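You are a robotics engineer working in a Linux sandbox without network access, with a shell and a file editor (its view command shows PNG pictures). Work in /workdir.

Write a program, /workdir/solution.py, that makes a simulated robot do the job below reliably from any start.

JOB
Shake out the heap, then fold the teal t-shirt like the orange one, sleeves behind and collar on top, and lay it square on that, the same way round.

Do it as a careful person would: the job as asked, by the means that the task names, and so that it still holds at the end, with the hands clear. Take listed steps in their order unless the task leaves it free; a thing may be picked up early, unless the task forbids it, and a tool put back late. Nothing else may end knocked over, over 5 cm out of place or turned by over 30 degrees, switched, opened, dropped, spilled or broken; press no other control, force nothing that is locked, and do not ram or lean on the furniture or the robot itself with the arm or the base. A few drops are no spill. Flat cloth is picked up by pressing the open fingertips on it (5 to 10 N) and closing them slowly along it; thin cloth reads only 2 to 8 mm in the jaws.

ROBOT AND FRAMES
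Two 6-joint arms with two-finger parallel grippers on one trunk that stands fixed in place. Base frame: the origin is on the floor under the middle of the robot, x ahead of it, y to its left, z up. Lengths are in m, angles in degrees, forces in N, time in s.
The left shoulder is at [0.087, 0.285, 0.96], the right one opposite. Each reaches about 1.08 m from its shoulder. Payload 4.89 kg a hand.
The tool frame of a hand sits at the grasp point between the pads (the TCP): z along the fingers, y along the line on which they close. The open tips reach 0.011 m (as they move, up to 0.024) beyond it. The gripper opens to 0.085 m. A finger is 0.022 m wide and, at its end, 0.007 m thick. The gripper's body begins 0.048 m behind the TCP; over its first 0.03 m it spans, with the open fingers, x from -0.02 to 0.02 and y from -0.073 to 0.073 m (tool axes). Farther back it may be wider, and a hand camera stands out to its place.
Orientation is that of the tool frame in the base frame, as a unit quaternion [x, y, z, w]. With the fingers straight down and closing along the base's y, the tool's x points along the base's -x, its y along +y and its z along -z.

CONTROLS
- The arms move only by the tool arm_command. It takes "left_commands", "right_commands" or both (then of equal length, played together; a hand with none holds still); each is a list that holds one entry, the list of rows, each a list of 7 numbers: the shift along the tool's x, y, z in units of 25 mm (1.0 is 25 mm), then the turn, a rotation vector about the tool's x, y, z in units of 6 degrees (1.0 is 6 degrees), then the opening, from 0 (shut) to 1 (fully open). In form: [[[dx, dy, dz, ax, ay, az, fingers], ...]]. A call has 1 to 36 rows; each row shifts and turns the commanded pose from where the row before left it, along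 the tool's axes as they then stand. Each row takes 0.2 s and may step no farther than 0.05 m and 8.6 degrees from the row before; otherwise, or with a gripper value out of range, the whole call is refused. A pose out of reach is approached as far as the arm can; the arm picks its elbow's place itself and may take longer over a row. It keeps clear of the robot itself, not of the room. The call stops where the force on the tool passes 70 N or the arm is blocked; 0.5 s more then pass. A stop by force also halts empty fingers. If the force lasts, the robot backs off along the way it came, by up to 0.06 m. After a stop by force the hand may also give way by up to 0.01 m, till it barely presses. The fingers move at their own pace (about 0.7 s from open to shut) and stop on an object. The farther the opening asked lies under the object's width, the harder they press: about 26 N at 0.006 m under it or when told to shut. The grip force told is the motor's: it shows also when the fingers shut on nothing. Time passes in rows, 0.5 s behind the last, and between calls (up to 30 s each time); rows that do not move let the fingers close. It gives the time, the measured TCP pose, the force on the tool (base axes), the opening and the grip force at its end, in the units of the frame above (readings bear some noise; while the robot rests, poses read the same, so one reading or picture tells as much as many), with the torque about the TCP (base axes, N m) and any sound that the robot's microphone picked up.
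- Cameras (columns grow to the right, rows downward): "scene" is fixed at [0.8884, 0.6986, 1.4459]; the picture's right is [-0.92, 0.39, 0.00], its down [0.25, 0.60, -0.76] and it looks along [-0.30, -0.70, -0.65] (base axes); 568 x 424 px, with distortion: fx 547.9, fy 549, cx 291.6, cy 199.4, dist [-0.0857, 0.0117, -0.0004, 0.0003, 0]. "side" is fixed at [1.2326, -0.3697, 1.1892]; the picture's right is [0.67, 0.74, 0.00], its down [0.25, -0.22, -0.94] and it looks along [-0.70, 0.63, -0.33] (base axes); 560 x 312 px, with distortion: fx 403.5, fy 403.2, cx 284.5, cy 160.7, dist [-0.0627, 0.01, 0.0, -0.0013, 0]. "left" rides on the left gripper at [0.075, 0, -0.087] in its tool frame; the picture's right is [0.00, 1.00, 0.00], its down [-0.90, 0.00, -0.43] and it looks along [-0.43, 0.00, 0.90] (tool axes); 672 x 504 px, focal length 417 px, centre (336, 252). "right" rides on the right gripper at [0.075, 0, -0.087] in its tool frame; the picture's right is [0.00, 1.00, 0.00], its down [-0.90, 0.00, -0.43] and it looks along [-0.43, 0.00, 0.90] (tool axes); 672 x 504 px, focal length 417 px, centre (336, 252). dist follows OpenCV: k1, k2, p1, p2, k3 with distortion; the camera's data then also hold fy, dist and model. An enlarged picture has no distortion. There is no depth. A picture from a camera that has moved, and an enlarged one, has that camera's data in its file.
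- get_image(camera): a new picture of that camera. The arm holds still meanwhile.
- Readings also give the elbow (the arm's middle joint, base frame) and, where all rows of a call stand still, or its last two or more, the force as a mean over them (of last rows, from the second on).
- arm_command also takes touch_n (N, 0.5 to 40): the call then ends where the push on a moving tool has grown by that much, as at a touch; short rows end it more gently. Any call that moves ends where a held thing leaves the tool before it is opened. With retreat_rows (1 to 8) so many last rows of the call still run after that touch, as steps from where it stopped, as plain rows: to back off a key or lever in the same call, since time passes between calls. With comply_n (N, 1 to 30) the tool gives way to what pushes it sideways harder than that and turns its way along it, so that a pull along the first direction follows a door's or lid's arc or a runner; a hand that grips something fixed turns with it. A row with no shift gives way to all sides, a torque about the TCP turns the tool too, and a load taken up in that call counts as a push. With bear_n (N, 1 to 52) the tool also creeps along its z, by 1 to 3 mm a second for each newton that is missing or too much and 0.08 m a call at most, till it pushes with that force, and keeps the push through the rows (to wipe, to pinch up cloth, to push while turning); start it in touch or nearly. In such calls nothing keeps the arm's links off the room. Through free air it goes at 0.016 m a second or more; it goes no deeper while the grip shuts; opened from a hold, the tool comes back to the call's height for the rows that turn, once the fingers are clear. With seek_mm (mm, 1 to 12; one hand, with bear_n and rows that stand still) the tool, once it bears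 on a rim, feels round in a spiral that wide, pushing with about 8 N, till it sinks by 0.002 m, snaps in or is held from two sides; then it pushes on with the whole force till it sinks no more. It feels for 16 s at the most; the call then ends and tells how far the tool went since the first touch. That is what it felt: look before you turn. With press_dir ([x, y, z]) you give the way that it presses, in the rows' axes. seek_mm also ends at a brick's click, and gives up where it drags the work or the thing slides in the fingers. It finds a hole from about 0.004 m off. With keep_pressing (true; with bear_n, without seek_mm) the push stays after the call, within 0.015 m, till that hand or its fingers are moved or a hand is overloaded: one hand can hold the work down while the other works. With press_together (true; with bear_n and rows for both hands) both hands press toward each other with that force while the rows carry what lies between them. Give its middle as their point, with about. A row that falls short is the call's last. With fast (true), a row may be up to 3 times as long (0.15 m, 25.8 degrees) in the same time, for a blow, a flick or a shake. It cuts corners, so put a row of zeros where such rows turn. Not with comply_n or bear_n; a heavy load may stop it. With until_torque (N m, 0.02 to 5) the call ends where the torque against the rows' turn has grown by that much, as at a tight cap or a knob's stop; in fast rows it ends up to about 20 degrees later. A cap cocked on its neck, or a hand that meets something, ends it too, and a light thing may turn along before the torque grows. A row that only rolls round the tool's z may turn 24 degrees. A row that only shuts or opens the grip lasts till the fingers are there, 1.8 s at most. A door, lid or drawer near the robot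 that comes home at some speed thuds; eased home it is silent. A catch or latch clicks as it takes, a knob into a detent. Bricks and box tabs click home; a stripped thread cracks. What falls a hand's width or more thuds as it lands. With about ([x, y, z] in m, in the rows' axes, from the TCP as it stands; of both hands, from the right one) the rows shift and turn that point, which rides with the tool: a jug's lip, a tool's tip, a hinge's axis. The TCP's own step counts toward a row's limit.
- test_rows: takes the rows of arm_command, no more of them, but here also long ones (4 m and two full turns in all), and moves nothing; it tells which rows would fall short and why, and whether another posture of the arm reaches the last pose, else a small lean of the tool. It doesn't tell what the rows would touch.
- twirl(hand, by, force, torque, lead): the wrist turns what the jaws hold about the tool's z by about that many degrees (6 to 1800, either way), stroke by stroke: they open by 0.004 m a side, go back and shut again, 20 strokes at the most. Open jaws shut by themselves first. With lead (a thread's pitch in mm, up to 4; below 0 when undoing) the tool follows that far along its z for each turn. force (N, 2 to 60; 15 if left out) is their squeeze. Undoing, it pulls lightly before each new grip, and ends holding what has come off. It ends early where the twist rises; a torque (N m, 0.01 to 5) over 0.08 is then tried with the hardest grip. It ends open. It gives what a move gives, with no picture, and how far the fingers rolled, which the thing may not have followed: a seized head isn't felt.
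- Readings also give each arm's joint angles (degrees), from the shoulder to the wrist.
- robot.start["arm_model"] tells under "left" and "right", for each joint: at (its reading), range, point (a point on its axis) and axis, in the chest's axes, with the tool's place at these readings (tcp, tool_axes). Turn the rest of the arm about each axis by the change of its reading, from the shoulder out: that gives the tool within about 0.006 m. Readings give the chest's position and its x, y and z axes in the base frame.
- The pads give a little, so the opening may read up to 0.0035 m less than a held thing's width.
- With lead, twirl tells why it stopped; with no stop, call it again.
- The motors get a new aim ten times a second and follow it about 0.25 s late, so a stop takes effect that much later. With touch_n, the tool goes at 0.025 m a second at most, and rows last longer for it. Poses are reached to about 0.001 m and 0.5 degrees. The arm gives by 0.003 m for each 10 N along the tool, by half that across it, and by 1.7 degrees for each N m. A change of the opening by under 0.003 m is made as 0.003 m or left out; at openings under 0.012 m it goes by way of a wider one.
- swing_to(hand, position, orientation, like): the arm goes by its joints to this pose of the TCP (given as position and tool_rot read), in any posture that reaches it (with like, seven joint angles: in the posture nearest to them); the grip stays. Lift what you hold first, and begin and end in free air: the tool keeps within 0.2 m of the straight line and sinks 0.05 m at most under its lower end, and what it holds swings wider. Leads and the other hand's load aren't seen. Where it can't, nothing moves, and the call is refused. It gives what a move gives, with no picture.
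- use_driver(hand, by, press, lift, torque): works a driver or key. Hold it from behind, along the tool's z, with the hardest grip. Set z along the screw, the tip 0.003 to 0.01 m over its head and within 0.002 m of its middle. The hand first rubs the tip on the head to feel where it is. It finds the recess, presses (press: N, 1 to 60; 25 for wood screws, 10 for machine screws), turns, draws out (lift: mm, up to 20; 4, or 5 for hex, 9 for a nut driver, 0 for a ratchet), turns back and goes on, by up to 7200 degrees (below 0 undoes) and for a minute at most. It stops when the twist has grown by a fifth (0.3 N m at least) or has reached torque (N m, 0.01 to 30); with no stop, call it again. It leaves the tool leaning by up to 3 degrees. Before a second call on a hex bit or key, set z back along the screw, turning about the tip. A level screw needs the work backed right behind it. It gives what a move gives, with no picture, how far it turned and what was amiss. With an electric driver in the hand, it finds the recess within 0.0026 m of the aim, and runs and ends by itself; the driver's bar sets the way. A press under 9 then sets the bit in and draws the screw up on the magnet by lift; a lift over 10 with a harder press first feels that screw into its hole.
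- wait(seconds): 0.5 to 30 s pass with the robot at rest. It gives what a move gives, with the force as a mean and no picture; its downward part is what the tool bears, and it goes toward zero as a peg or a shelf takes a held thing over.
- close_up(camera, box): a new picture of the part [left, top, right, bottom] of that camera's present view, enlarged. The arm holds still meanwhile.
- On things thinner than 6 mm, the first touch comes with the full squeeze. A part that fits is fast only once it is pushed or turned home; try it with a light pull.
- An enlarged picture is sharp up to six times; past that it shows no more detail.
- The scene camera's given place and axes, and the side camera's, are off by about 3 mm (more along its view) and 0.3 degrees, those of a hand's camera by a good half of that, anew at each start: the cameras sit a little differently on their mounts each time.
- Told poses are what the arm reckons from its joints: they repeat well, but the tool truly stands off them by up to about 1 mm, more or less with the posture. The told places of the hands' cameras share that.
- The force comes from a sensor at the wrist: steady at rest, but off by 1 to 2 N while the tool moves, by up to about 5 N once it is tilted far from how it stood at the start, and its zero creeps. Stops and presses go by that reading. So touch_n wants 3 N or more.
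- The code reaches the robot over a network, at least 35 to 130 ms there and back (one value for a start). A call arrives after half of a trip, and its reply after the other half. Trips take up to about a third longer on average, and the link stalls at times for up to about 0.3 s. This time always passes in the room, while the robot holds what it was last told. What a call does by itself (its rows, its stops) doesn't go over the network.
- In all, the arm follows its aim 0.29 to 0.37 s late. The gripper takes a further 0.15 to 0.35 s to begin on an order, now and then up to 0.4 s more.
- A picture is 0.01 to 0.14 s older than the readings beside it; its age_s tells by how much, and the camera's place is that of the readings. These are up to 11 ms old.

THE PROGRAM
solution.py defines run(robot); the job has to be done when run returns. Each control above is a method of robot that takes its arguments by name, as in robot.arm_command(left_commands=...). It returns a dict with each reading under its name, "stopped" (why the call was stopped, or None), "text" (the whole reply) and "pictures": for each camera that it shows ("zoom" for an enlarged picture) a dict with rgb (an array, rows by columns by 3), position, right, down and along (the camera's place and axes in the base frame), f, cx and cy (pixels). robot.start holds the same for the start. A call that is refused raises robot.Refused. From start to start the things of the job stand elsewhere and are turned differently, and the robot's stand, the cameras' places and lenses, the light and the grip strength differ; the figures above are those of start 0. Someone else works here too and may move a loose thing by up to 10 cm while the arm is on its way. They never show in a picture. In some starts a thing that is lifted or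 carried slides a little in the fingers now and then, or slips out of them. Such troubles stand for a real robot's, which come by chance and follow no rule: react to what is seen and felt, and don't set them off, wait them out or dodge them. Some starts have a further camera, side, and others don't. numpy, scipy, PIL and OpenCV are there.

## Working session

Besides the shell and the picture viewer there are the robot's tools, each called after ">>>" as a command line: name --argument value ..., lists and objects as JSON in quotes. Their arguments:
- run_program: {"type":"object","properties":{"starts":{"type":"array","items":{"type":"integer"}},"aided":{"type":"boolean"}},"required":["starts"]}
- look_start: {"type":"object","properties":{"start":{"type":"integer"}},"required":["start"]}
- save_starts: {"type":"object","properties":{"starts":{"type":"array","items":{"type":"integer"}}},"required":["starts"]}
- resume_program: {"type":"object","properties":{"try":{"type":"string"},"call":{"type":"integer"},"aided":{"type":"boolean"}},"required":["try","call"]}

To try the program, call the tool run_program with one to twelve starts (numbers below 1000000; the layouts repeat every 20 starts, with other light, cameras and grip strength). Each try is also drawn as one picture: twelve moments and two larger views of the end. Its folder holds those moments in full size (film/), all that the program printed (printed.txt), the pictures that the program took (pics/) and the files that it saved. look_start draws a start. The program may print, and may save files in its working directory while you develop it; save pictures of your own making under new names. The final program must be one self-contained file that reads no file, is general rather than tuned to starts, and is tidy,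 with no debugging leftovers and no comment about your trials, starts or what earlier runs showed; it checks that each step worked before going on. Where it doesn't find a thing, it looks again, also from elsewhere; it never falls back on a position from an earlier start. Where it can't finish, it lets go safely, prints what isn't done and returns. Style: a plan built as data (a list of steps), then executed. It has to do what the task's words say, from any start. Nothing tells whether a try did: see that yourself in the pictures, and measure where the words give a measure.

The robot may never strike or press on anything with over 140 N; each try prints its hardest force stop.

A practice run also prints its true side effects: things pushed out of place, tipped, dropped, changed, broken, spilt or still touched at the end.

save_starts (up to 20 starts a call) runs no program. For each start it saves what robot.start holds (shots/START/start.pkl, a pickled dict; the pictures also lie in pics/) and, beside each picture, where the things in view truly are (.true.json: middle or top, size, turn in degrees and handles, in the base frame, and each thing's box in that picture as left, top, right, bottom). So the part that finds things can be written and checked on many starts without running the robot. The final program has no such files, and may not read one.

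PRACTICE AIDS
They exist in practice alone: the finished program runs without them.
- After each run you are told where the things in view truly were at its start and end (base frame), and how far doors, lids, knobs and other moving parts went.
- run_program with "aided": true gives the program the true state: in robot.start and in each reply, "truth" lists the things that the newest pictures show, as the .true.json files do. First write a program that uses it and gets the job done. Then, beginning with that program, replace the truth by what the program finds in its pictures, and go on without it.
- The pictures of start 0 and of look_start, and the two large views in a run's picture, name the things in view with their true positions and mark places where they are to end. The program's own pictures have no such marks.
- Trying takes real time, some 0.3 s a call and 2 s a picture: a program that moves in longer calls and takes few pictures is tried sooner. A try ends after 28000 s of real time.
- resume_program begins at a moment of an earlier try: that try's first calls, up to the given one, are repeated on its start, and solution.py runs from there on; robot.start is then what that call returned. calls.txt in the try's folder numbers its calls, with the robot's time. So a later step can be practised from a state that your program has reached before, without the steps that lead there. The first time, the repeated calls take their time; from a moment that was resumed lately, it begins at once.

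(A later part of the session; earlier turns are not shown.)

View /workdir/mine/sheet_scene.png

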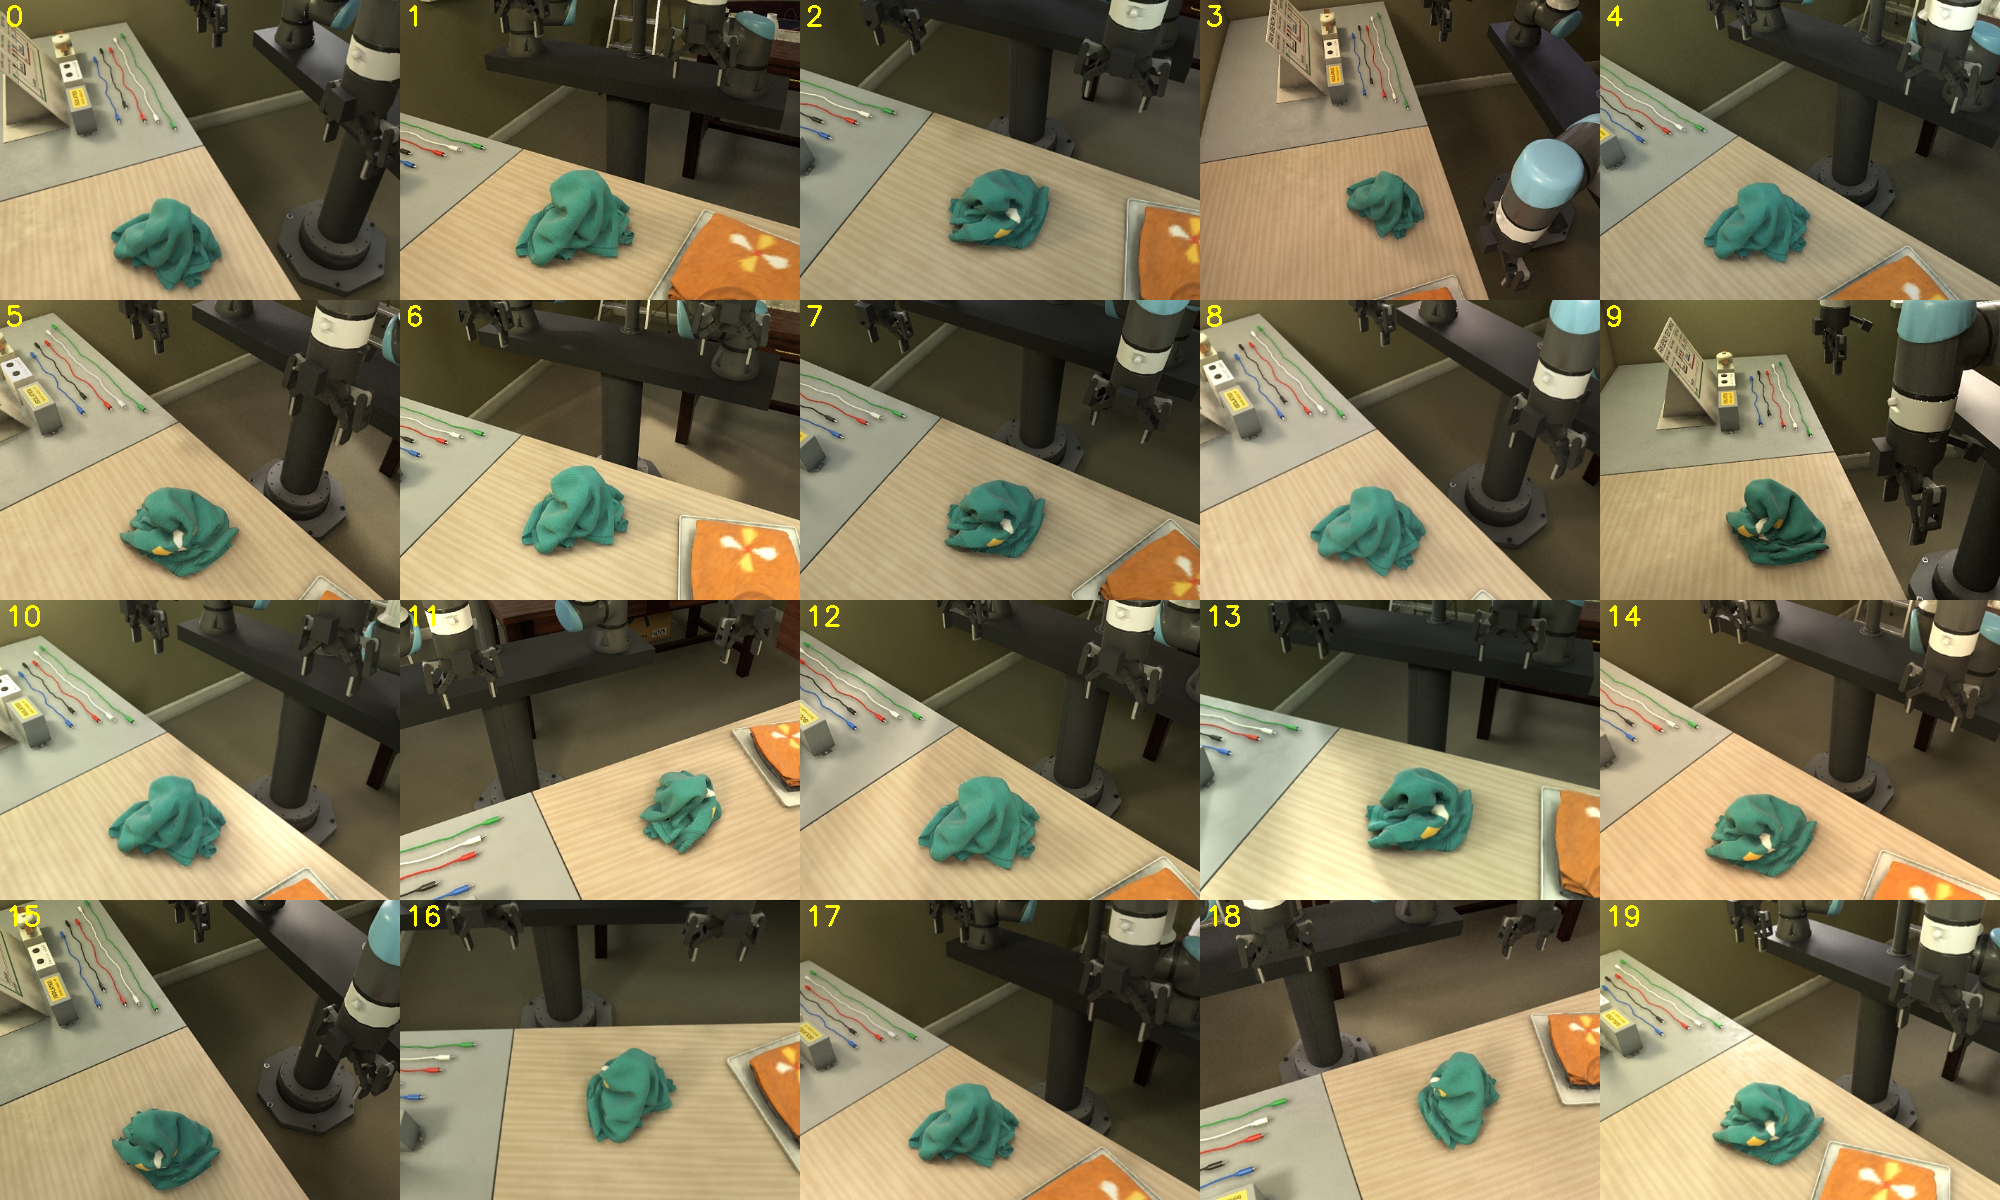

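View /workdir/mine/sheet_left.png

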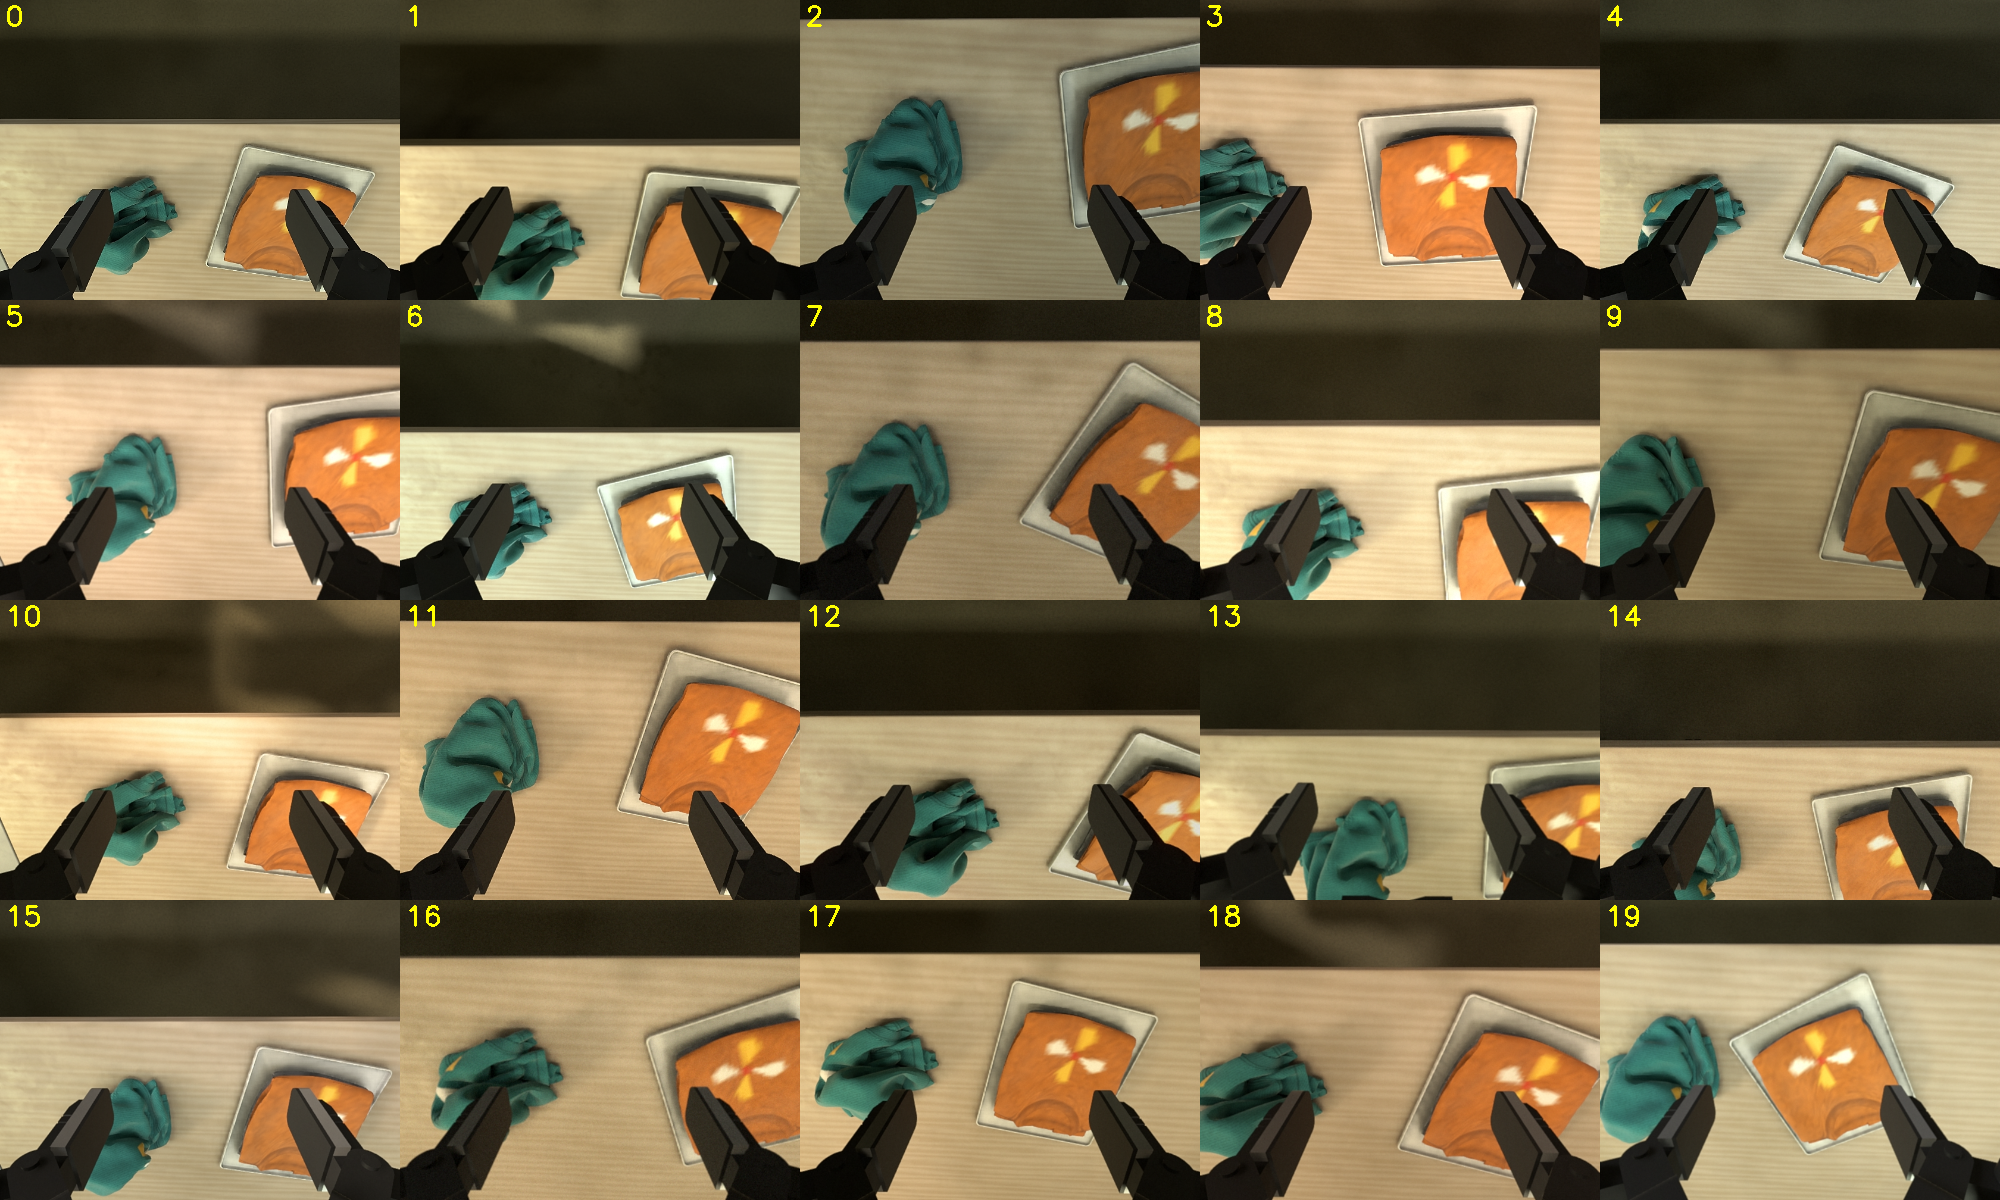

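View /workdir/mine/sheet_right.png

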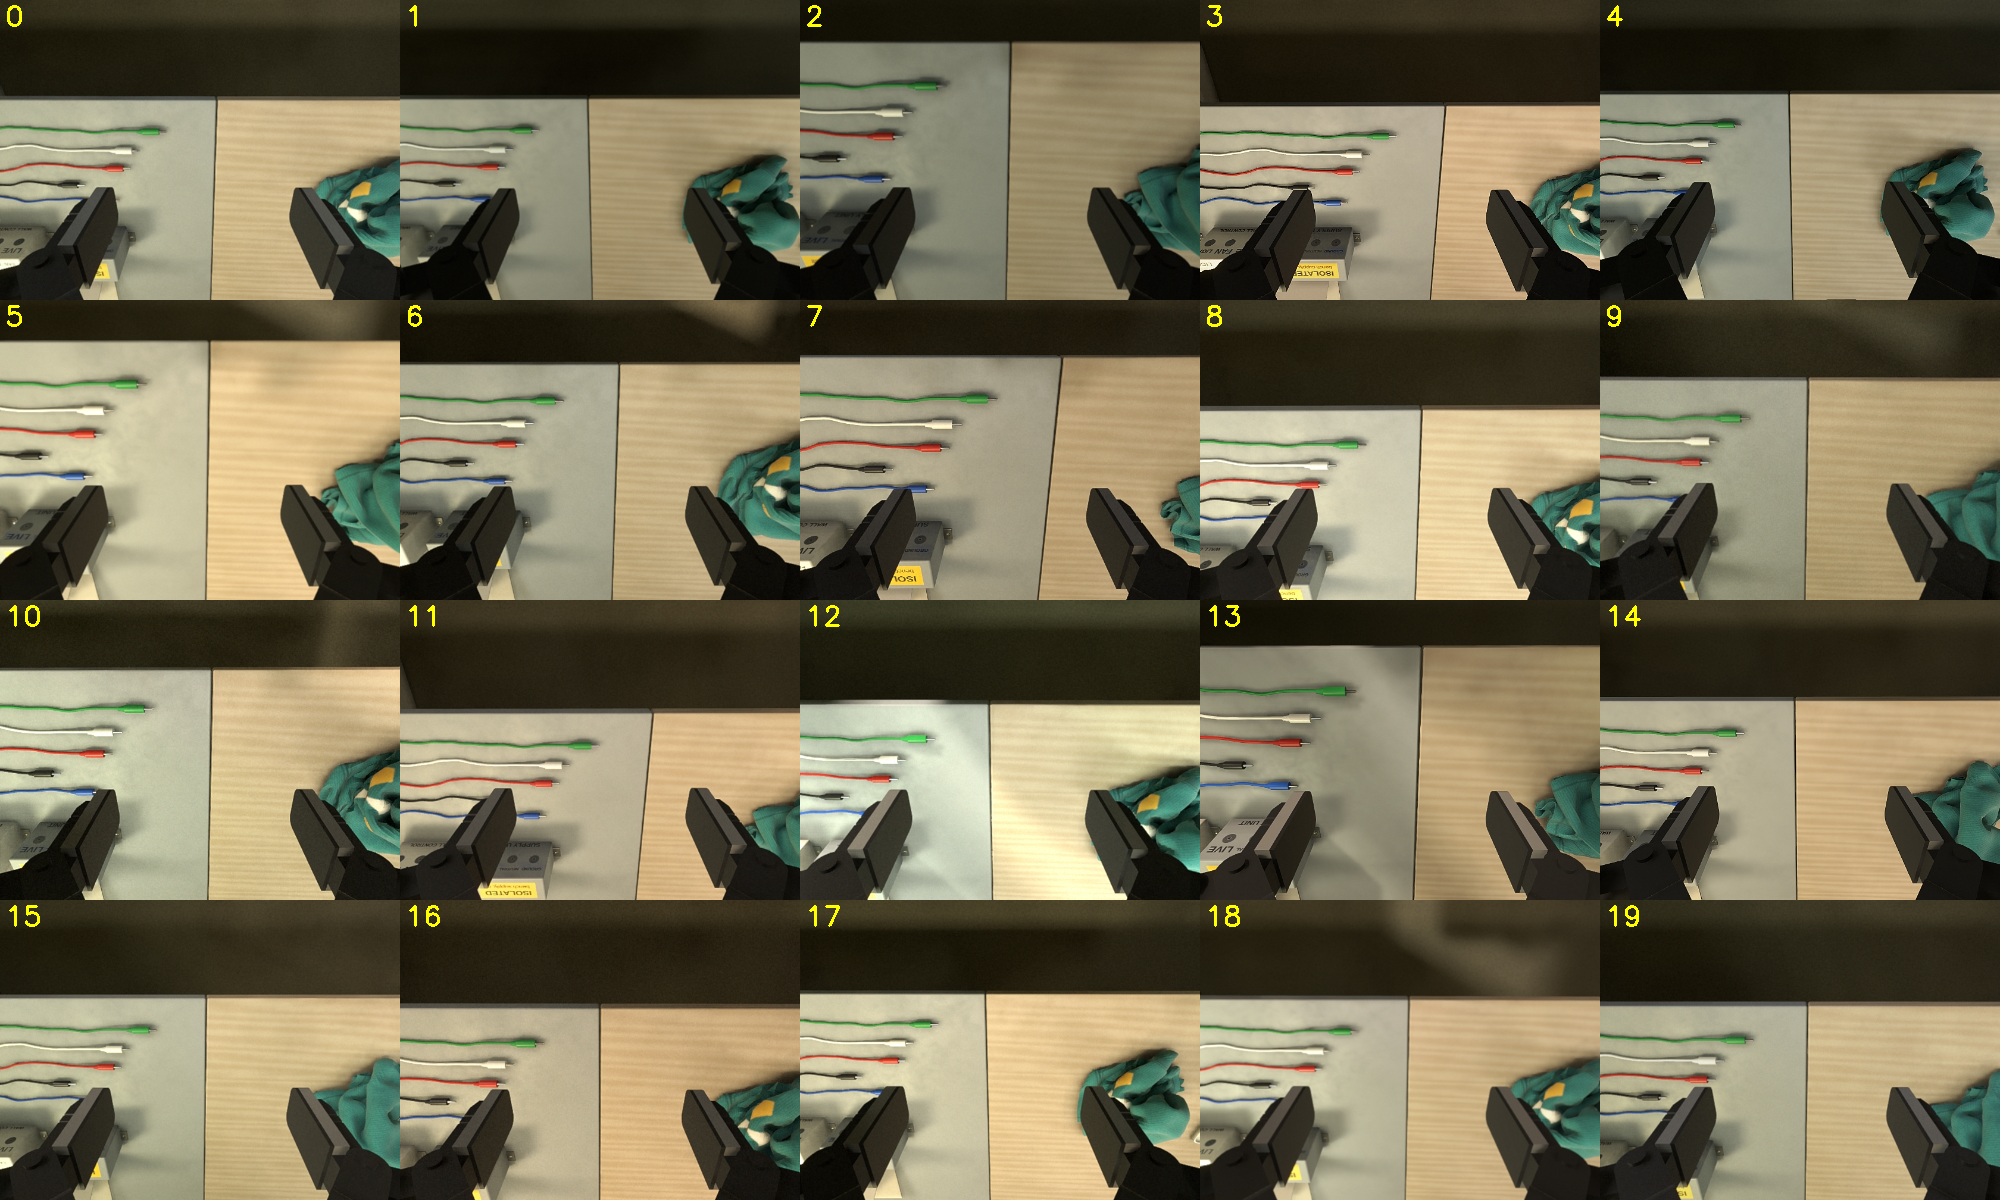

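```bash
cd /workdir; python3 -c "
import pickle,json,glob,numpy as np
for s in range(20):
    d=pickle.load(open(f'shots/{s}/start.pkl','rb'))
    th={}
    for f in glob.glob(f'shots/{s}/pics/*.true.json'):
        for t in json.load(open(f))['things']: th[t['name']]=t
    print(s,list(d['pictures']),'L',d['left_position'],'R',d['right_position'],'chest',d['chest position'],d['chest axes'][0], 'scene',d['pictures']['scene']['position'])
    for n,t in th.items():
        if 'shirt' in n or 'tray' in n: print('    ',n,t['centre'],t.get('size'),t.get('yaw'),t.get('foot_top_z'),t.get('top_z'))
    print('    others',[ (n,t['centre'][:2]) for n,t in th.items() if not('shirt' in n or 'tray' in n)][:3])
"
```

```text
0 ['scene', 'right', 'left', 'side'] L [0.5159, 0.3749, 1.05] R [0.5541, -0.0858, 1.0516] chest [0.0, -0.0, 0.9601] [1.0, 0.0, 0.0] scene [0.8884 0.6986 1.4459]
     teal t-shirt [0.781, 0.22, 0.775] None None None 0.868
     folded orange t-shirt [0.784, 0.542, 0.775] [0.215, 0.244, 0.021] -102.0 [0.765, 0.785] None
     folded grey t-shirt [0.788, 0.545, 0.754] [0.215, 0.244, 0.021] -103.0 [0.744, 0.765] None
     laundry tray [0.788, 0.542, 0.746] [0.25, 0.3, 0.012] -102.0 [0.74, 0.752] None
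    others [('green lead plug', [0.633, -0.169]), ('white lead plug', [0.669, -0.219]), ('red lead plug', [0.705, -0.239])]
1 ['scene', 'right', 'left', 'side'] L [0.5012, 0.359, 0.9898] R [0.5593, -0.0394, 1.0526] chest [0.0, -0.0001, 0.9601] [1.0, 0.0, 0.0] scene [1.2544 0.5113 1.2856]
     teal t-shirt [0.781, 0.22, 0.775] None None None 0.868
     folded orange t-shirt [0.777, 0.54, 0.775] [0.215, 0.244, 0.021] -96.0 [0.765, 0.785] None
     folded grey t-shirt [0.781, 0.544, 0.754] [0.215, 0.244, 0.021] -97.0 [0.744, 0.765] None
     laundry tray [0.781, 0.541, 0.746] [0.25, 0.3, 0.012] -96.0 [0.74, 0.752] None
    others [('green lead plug', [0.633, -0.169]), ('white lead plug', [0.669, -0.219]), ('red lead plug', [0.705, -0.239])]
2 ['scene', 'right', 'left', 'side'] L [0.6708, 0.3993, 1.0309] R [0.643, -0.0733, 0.9903] chest [-0.0, -0.0, 0.9601] [1.0, 0.0, 0.0] scene [1.1939 0.438  1.4622]
     teal t-shirt [0.799, 0.24, 0.775] None None None 0.868
     folded orange t-shirt [0.767, 0.633, 0.775] [0.215, 0.244, 0.021] -78.0 [0.765, 0.785] None
     folded grey t-shirt [0.77, 0.637, 0.754] [0.215, 0.244, 0.021] -80.0 [0.744, 0.765] None
     laundry tray [0.771, 0.634, 0.746] [0.25, 0.3, 0.012] -79.0 [0.74, 0.752] None
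    others [('green lead plug', [0.633, -0.169]), ('white lead plug', [0.669, -0.219]), ('red lead plug', [0.705, -0.239])]
3 ['scene', 'right', 'left', 'side'] L [0.6106, 0.5147, 0.9975] R [0.5435, -0.1365, 1.0634] chest [0.0, -0.0, 0.9598] [1.0, 0.0, 0.0] scene [0.8229 0.7057 1.5966]
     teal t-shirt [0.781, 0.22, 0.775] None None None 0.868
     folded orange t-shirt [0.781, 0.591, 0.775] [0.215, 0.244, 0.021] -85.0 [0.765, 0.785] None
     folded grey t-shirt [0.784, 0.595, 0.754] [0.215, 0.244, 0.021] -86.0 [0.744, 0.765] None
     laundry tray [0.785, 0.592, 0.746] [0.25, 0.3, 0.012] -85.0 [0.74, 0.752] None
    others [('green lead plug', [0.633, -0.169]), ('white lead plug', [0.669, -0.219]), ('red lead plug', [0.705, -0.239])]
4 ['scene', 'right', 'left', 'side'] L [0.5131, 0.4444, 1.0586] R [0.5591, -0.0447, 1.0683] chest [-0.0002, -0.0001, 0.9601] [1.0, 0.0, 0.0] scene [1.1154 0.6191 1.4656]
     teal t-shirt [0.781, 0.22, 0.775] None None None 0.868
     folded orange t-shirt [0.794, 0.573, 0.775] [0.215, 0.244, 0.021] -110.0 [0.765, 0.785] None
     folded grey t-shirt [0.798, 0.576, 0.754] [0.215, 0.244, 0.021] -111.0 [0.744, 0.765] None
     laundry tray [0.798, 0.573, 0.746] [0.25, 0.3, 0.012] -110.0 [0.74, 0.752] None
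    others [('green lead plug', [0.633, -0.169]), ('white lead plug', [0.669, -0.219]), ('red lead plug', [0.705, -0.239])]
5 ['scene', 'right', 'left', 'side'] L [0.6083, 0.3761, 1.0364] R [0.6427, -0.0766, 0.9983] chest [-0.0001, -0.0002, 0.9601] [1.0, 0.0, 0.0] scene [1.039  0.6282 1.4253]
     teal t-shirt [0.799, 0.24, 0.775] None None None 0.868
     folded orange t-shirt [0.766, 0.626, 0.775] [0.215, 0.244, 0.021] -81.0 [0.765, 0.785] None
     folded grey t-shirt [0.769, 0.63, 0.754] [0.215, 0.244, 0.021] -83.0 [0.744, 0.765] None
     laundry tray [0.77, 0.627, 0.746] [0.25, 0.3, 0.012] -82.0 [0.74, 0.752] None
    others [('green lead plug', [0.633, -0.169]), ('white lead plug', [0.669, -0.219]), ('red lead plug', [0.705, -0.239])]
6 ['scene', 'right', 'left', 'side'] L [0.498, 0.4271, 1.0485] R [0.6126, -0.0889, 1.0308] chest [-0.0001, 0.0, 0.96] [1.0, 0.0, 0.0] scene [1.2567 0.5098 1.4008]
     teal t-shirt [0.781, 0.22, 0.775] None None None 0.868
     folded orange t-shirt [0.79, 0.581, 0.775] [0.215, 0.244, 0.021] -73.0 [0.765, 0.785] None
     folded grey t-shirt [0.792, 0.586, 0.754] [0.215, 0.244, 0.021] -75.0 [0.744, 0.765] None
    others [('green lead plug', [0.633, -0.169]), ('white lead plug', [0.669, -0.219]), ('red lead plug', [0.705, -0.239])]
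7 ['scene', 'right', 'left', 'side'] L [0.6422, 0.4177, 0.9981] R [0.6285, -0.1412, 0.9894] chest [0.0001, 0.0001, 0.96] [1.0, 0.0004, 0.0] scene [1.1661 0.4659 1.5034]
     teal t-shirt [0.799, 0.24, 0.775] None None None 0.868
     folded orange t-shirt [0.788, 0.628, 0.775] [0.215, 0.244, 0.021] -116.0 [0.765, 0.785] None
     folded grey t-shirt [0.792, 0.63, 0.754] [0.215, 0.244, 0.021] -118.0 [0.744, 0.765] None
     laundry tray [0.792, 0.627, 0.746] [0.25, 0.3, 0.012] -117.0 [0.74, 0.752] None
    others [('green lead plug', [0.633, -0.169]), ('white lead plug', [0.669, -0.219]), ('red lead plug', [0.705, -0.239])]
8 ['scene', 'right', 'left', 'side'] L [0.5393, 0.3949, 0.9784] R [0.5532, -0.0909, 1.0049] chest [-0.0001, -0.0, 0.96] [1.0, 0.0, 0.0] scene [0.9983 0.6361 1.4502]
     teal t-shirt [0.781, 0.22, 0.775] None None None 0.868
     folded orange t-shirt [0.805, 0.593, 0.775] [0.215, 0.244, 0.021] -82.0 [0.765, 0.785] None
     folded grey t-shirt [0.808, 0.597, 0.754] [0.215, 0.244, 0.021] -83.0 [0.744, 0.765] None
     laundry tray [0.809, 0.594, 0.746] [0.25, 0.3, 0.012] -83.0 [0.74, 0.752] None
    others [('green lead plug', [0.633, -0.169]), ('white lead plug', [0.669, -0.219]), ('red lead plug', [0.705, -0.239])]
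9 ['scene', 'right', 'left', 'side'] L [0.6359, 0.4799, 0.9736] R [0.5937, -0.0702, 0.9992] chest [-0.0001, 0.0, 0.9601] [1.0, 0.0, 0.0] scene [0.8553 0.8584 1.335 ]
     teal t-shirt [0.799, 0.24, 0.775] None None None 0.868
     folded orange t-shirt [0.79, 0.661, 0.775] [0.215, 0.244, 0.021] -99.0 [0.765, 0.785] None
     folded grey t-shirt [0.794, 0.664, 0.754] [0.215, 0.244, 0.021] -101.0 [0.744, 0.765] None
     laundry tray [0.795, 0.661, 0.746] [0.25, 0.3, 0.012] -100.0 [0.74, 0.752] None
    others [('green lead plug', [0.633, -0.169]), ('white lead plug', [0.669, -0.219]), ('red lead plug', [0.705, -0.239])]
10 ['scene', 'right', 'left', 'side'] L [0.5237, 0.3625, 1.0633] R [0.6085, -0.0747, 1.006] chest [0.0002, -0.0, 0.9599] [1.0, 0.0, 0.0] scene [1.0656 0.6628 1.3821]
     teal t-shirt [0.781, 0.22, 0.775] None None None 0.868
    others [('green lead plug', [0.633, -0.169]), ('white lead plug', [0.669, -0.219]), ('red lead plug', [0.705, -0.239])]
11 ['scene', 'right', 'left', 'side'] L [0.6698, 0.4417, 1.0471] R [0.5424, -0.1431, 1.0232] chest [0.0, 0.0, 0.96] [1.0, 0.0, 0.0] scene [ 1.2422 -0.1786  1.4598]
     teal t-shirt [0.799, 0.24, 0.775] None None None 0.868
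     folded orange t-shirt [0.786, 0.628, 0.775] [0.215, 0.244, 0.021] -103.0 [0.765, 0.785] None
     folded grey t-shirt [0.79, 0.631, 0.754] [0.215, 0.244, 0.021] -105.0 [0.744, 0.765] None
     laundry tray [0.79, 0.628, 0.746] [0.25, 0.3, 0.012] -104.0 [0.74, 0.752] None
    others [('green lead plug', [0.633, -0.169]), ('white lead plug', [0.669, -0.219]), ('red lead plug', [0.705, -0.239])]
12 ['scene', 'right', 'left', 'side'] L [0.5478, 0.3324, 0.9857] R [0.5588, -0.0446, 1.0125] chest [0.0, -0.0001, 0.9598] [1.0, 0.0, 0.0] scene [1.1009 0.5598 1.3838]
     teal t-shirt [0.781, 0.22, 0.775] None None None 0.868
     folded orange t-shirt [0.78, 0.591, 0.775] [0.215, 0.244, 0.021] -110.0 [0.765, 0.785] None
     folded grey t-shirt [0.784, 0.593, 0.754] [0.215, 0.244, 0.021] -111.0 [0.744, 0.765] None
     laundry tray [0.784, 0.59, 0.746] [0.25, 0.3, 0.012] -110.0 [0.74, 0.752] None
    others [('green lead plug', [0.633, -0.169]), ('white lead plug', [0.669, -0.219]), ('red lead plug', [0.705, -0.239])]
13 ['scene', 'right', 'left', 'side'] L [0.5218, 0.3188, 0.9747] R [0.6412, -0.0869, 0.979] chest [0.0001, 0.0, 0.9601] [1.0, 0.0, 0.0] scene [1.2745 0.3885 1.3241]
     teal t-shirt [0.799, 0.24, 0.775] None None None 0.868
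     folded orange t-shirt [0.758, 0.591, 0.775] [0.215, 0.244, 0.021] -83.0 [0.765, 0.785] None
     folded grey t-shirt [0.761, 0.595, 0.754] [0.215, 0.244, 0.021] -85.0 [0.744, 0.765] None
     laundry tray [0.762, 0.593, 0.746] [0.25, 0.3, 0.012] -84.0 [0.74, 0.752] None
    others [('green lead plug', [0.633, -0.169]), ('white lead plug', [0.669, -0.219]), ('red lead plug', [0.705, -0.239])]
14 ['scene', 'right', 'left', 'side'] L [0.4988, 0.4425, 0.9888] R [0.558, -0.0502, 1.036] chest [-0.0, -0.0, 0.9599] [1.0, 0.0, 0.0] scene [1.1195 0.5979 1.4517]
     teal t-shirt [0.799, 0.24, 0.775] None None None 0.868
     folded orange t-shirt [0.786, 0.61, 0.775] [0.215, 0.244, 0.021] -78.0 [0.765, 0.785] None
     folded grey t-shirt [0.788, 0.614, 0.754] [0.215, 0.244, 0.021] -79.0 [0.744, 0.765] None
     laundry tray [0.789, 0.612, 0.746] [0.25, 0.3, 0.012] -79.0 [0.74, 0.752] None
    others [('green lead plug', [0.633, -0.169]), ('white lead plug', [0.669, -0.219]), ('red lead plug', [0.705, -0.239])]
15 ['scene', 'right', 'left', 'side'] L [0.5203, 0.3916, 1.0461] R [0.5557, -0.0699, 1.0533] chest [0.0001, 0.0002, 0.96] [1.0, 0.0, 0.0] scene [0.8851 0.5838 1.5579]
     teal t-shirt [0.799, 0.24, 0.775] None None None 0.868
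     folded orange t-shirt [0.787, 0.584, 0.775] [0.215, 0.244, 0.021] -100.0 [0.765, 0.785] None
     folded grey t-shirt [0.791, 0.587, 0.754] [0.215, 0.244, 0.021] -102.0 [0.744, 0.765] None
    others [('green lead plug', [0.633, -0.169]), ('white lead plug', [0.669, -0.219]), ('red lead plug', [0.705, -0.239])]
16 ['scene', 'right', 'left', 'side'] L [0.6224, 0.392, 1.0157] R [0.5573, -0.0612, 0.9981] chest [-0.0001, -0.0001, 0.9598] [1.0, 0.0, 0.0] scene [1.1897 0.158  1.5222]
     teal t-shirt [0.781, 0.22, 0.775] None None None 0.868
     folded orange t-shirt [0.791, 0.628, 0.775] [0.215, 0.244, 0.021] -69.0 [0.765, 0.785] None
     folded grey t-shirt [0.792, 0.633, 0.754] [0.215, 0.244, 0.021] -71.0 [0.744, 0.765] None
     laundry tray [0.794, 0.631, 0.746] [0.25, 0.3, 0.012] -70.0 [0.74, 0.752] None
    others [('green lead plug', [0.633, -0.169]), ('white lead plug', [0.669, -0.219]), ('red lead plug', [0.705, -0.239])]
17 ['scene', 'right', 'left', 'side'] L [0.6259, 0.4475, 1.0571] R [0.5594, -0.0395, 1.0746] chest [-0.0002, -0.0, 0.96] [1.0, 0.0, 0.0] scene [1.1522 0.662  1.4096]
     teal t-shirt [0.781, 0.22, 0.775] None None None 0.868
     folded orange t-shirt [0.788, 0.551, 0.775] [0.215, 0.244, 0.021] -103.0 [0.765, 0.785] None
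     folded grey t-shirt [0.792, 0.554, 0.754] [0.215, 0.244, 0.021] -105.0 [0.744, 0.765] None
     laundry tray [0.792, 0.551, 0.746] [0.25, 0.3, 0.012] -104.0 [0.74, 0.752] None
    others [('green lead plug', [0.633, -0.169]), ('white lead plug', [0.669, -0.219]), ('red lead plug', [0.705, -0.239])]
18 ['scene', 'right', 'left', 'side'] L [0.6096, 0.4515, 0.9952] R [0.5556, -0.0747, 1.0479] chest [0.0, 0.0002, 0.9599] [1.0, 0.0, 0.0] scene [ 1.1906 -0.0802  1.5149]
     teal t-shirt [0.781, 0.22, 0.775] None None None 0.868
     folded orange t-shirt [0.785, 0.611, 0.775] [0.215, 0.244, 0.021] -108.0 [0.765, 0.785] None
     folded grey t-shirt [0.79, 0.614, 0.754] [0.215, 0.244, 0.021] -110.0 [0.744, 0.765] None
     laundry tray [0.789, 0.611, 0.746] [0.25, 0.3, 0.012] -109.0 [0.74, 0.752] None
    others [('green lead plug', [0.633, -0.169]), ('white lead plug', [0.669, -0.219]), ('red lead plug', [0.705, -0.239])]
19 ['scene', 'right', 'left', 'side'] L [0.6402, 0.479, 1.0419] R [0.5561, -0.0706, 1.0127] chest [-0.0001, -0.0, 0.96] [1.0, 0.0, 0.0] scene [1.1389 0.6838 1.4069]
     teal t-shirt [0.799, 0.24, 0.775] None None None 0.868
     folded orange t-shirt [0.803, 0.536, 0.775] [0.215, 0.244, 0.021] -62.0 [0.765, 0.785] None
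     folded grey t-shirt [0.804, 0.541, 0.754] [0.215, 0.244, 0.021] -63.0 [0.744, 0.765] None
     laundry tray [0.806, 0.538, 0.746] [0.25, 0.3, 0.012] -63.0 [0.74, 0.752] None
    others [('green lead plug', [0.633, -0.169]), ('white lead plug', [0.669, -0.219]), ('red lead plug', [0.705, -0.239])]
```

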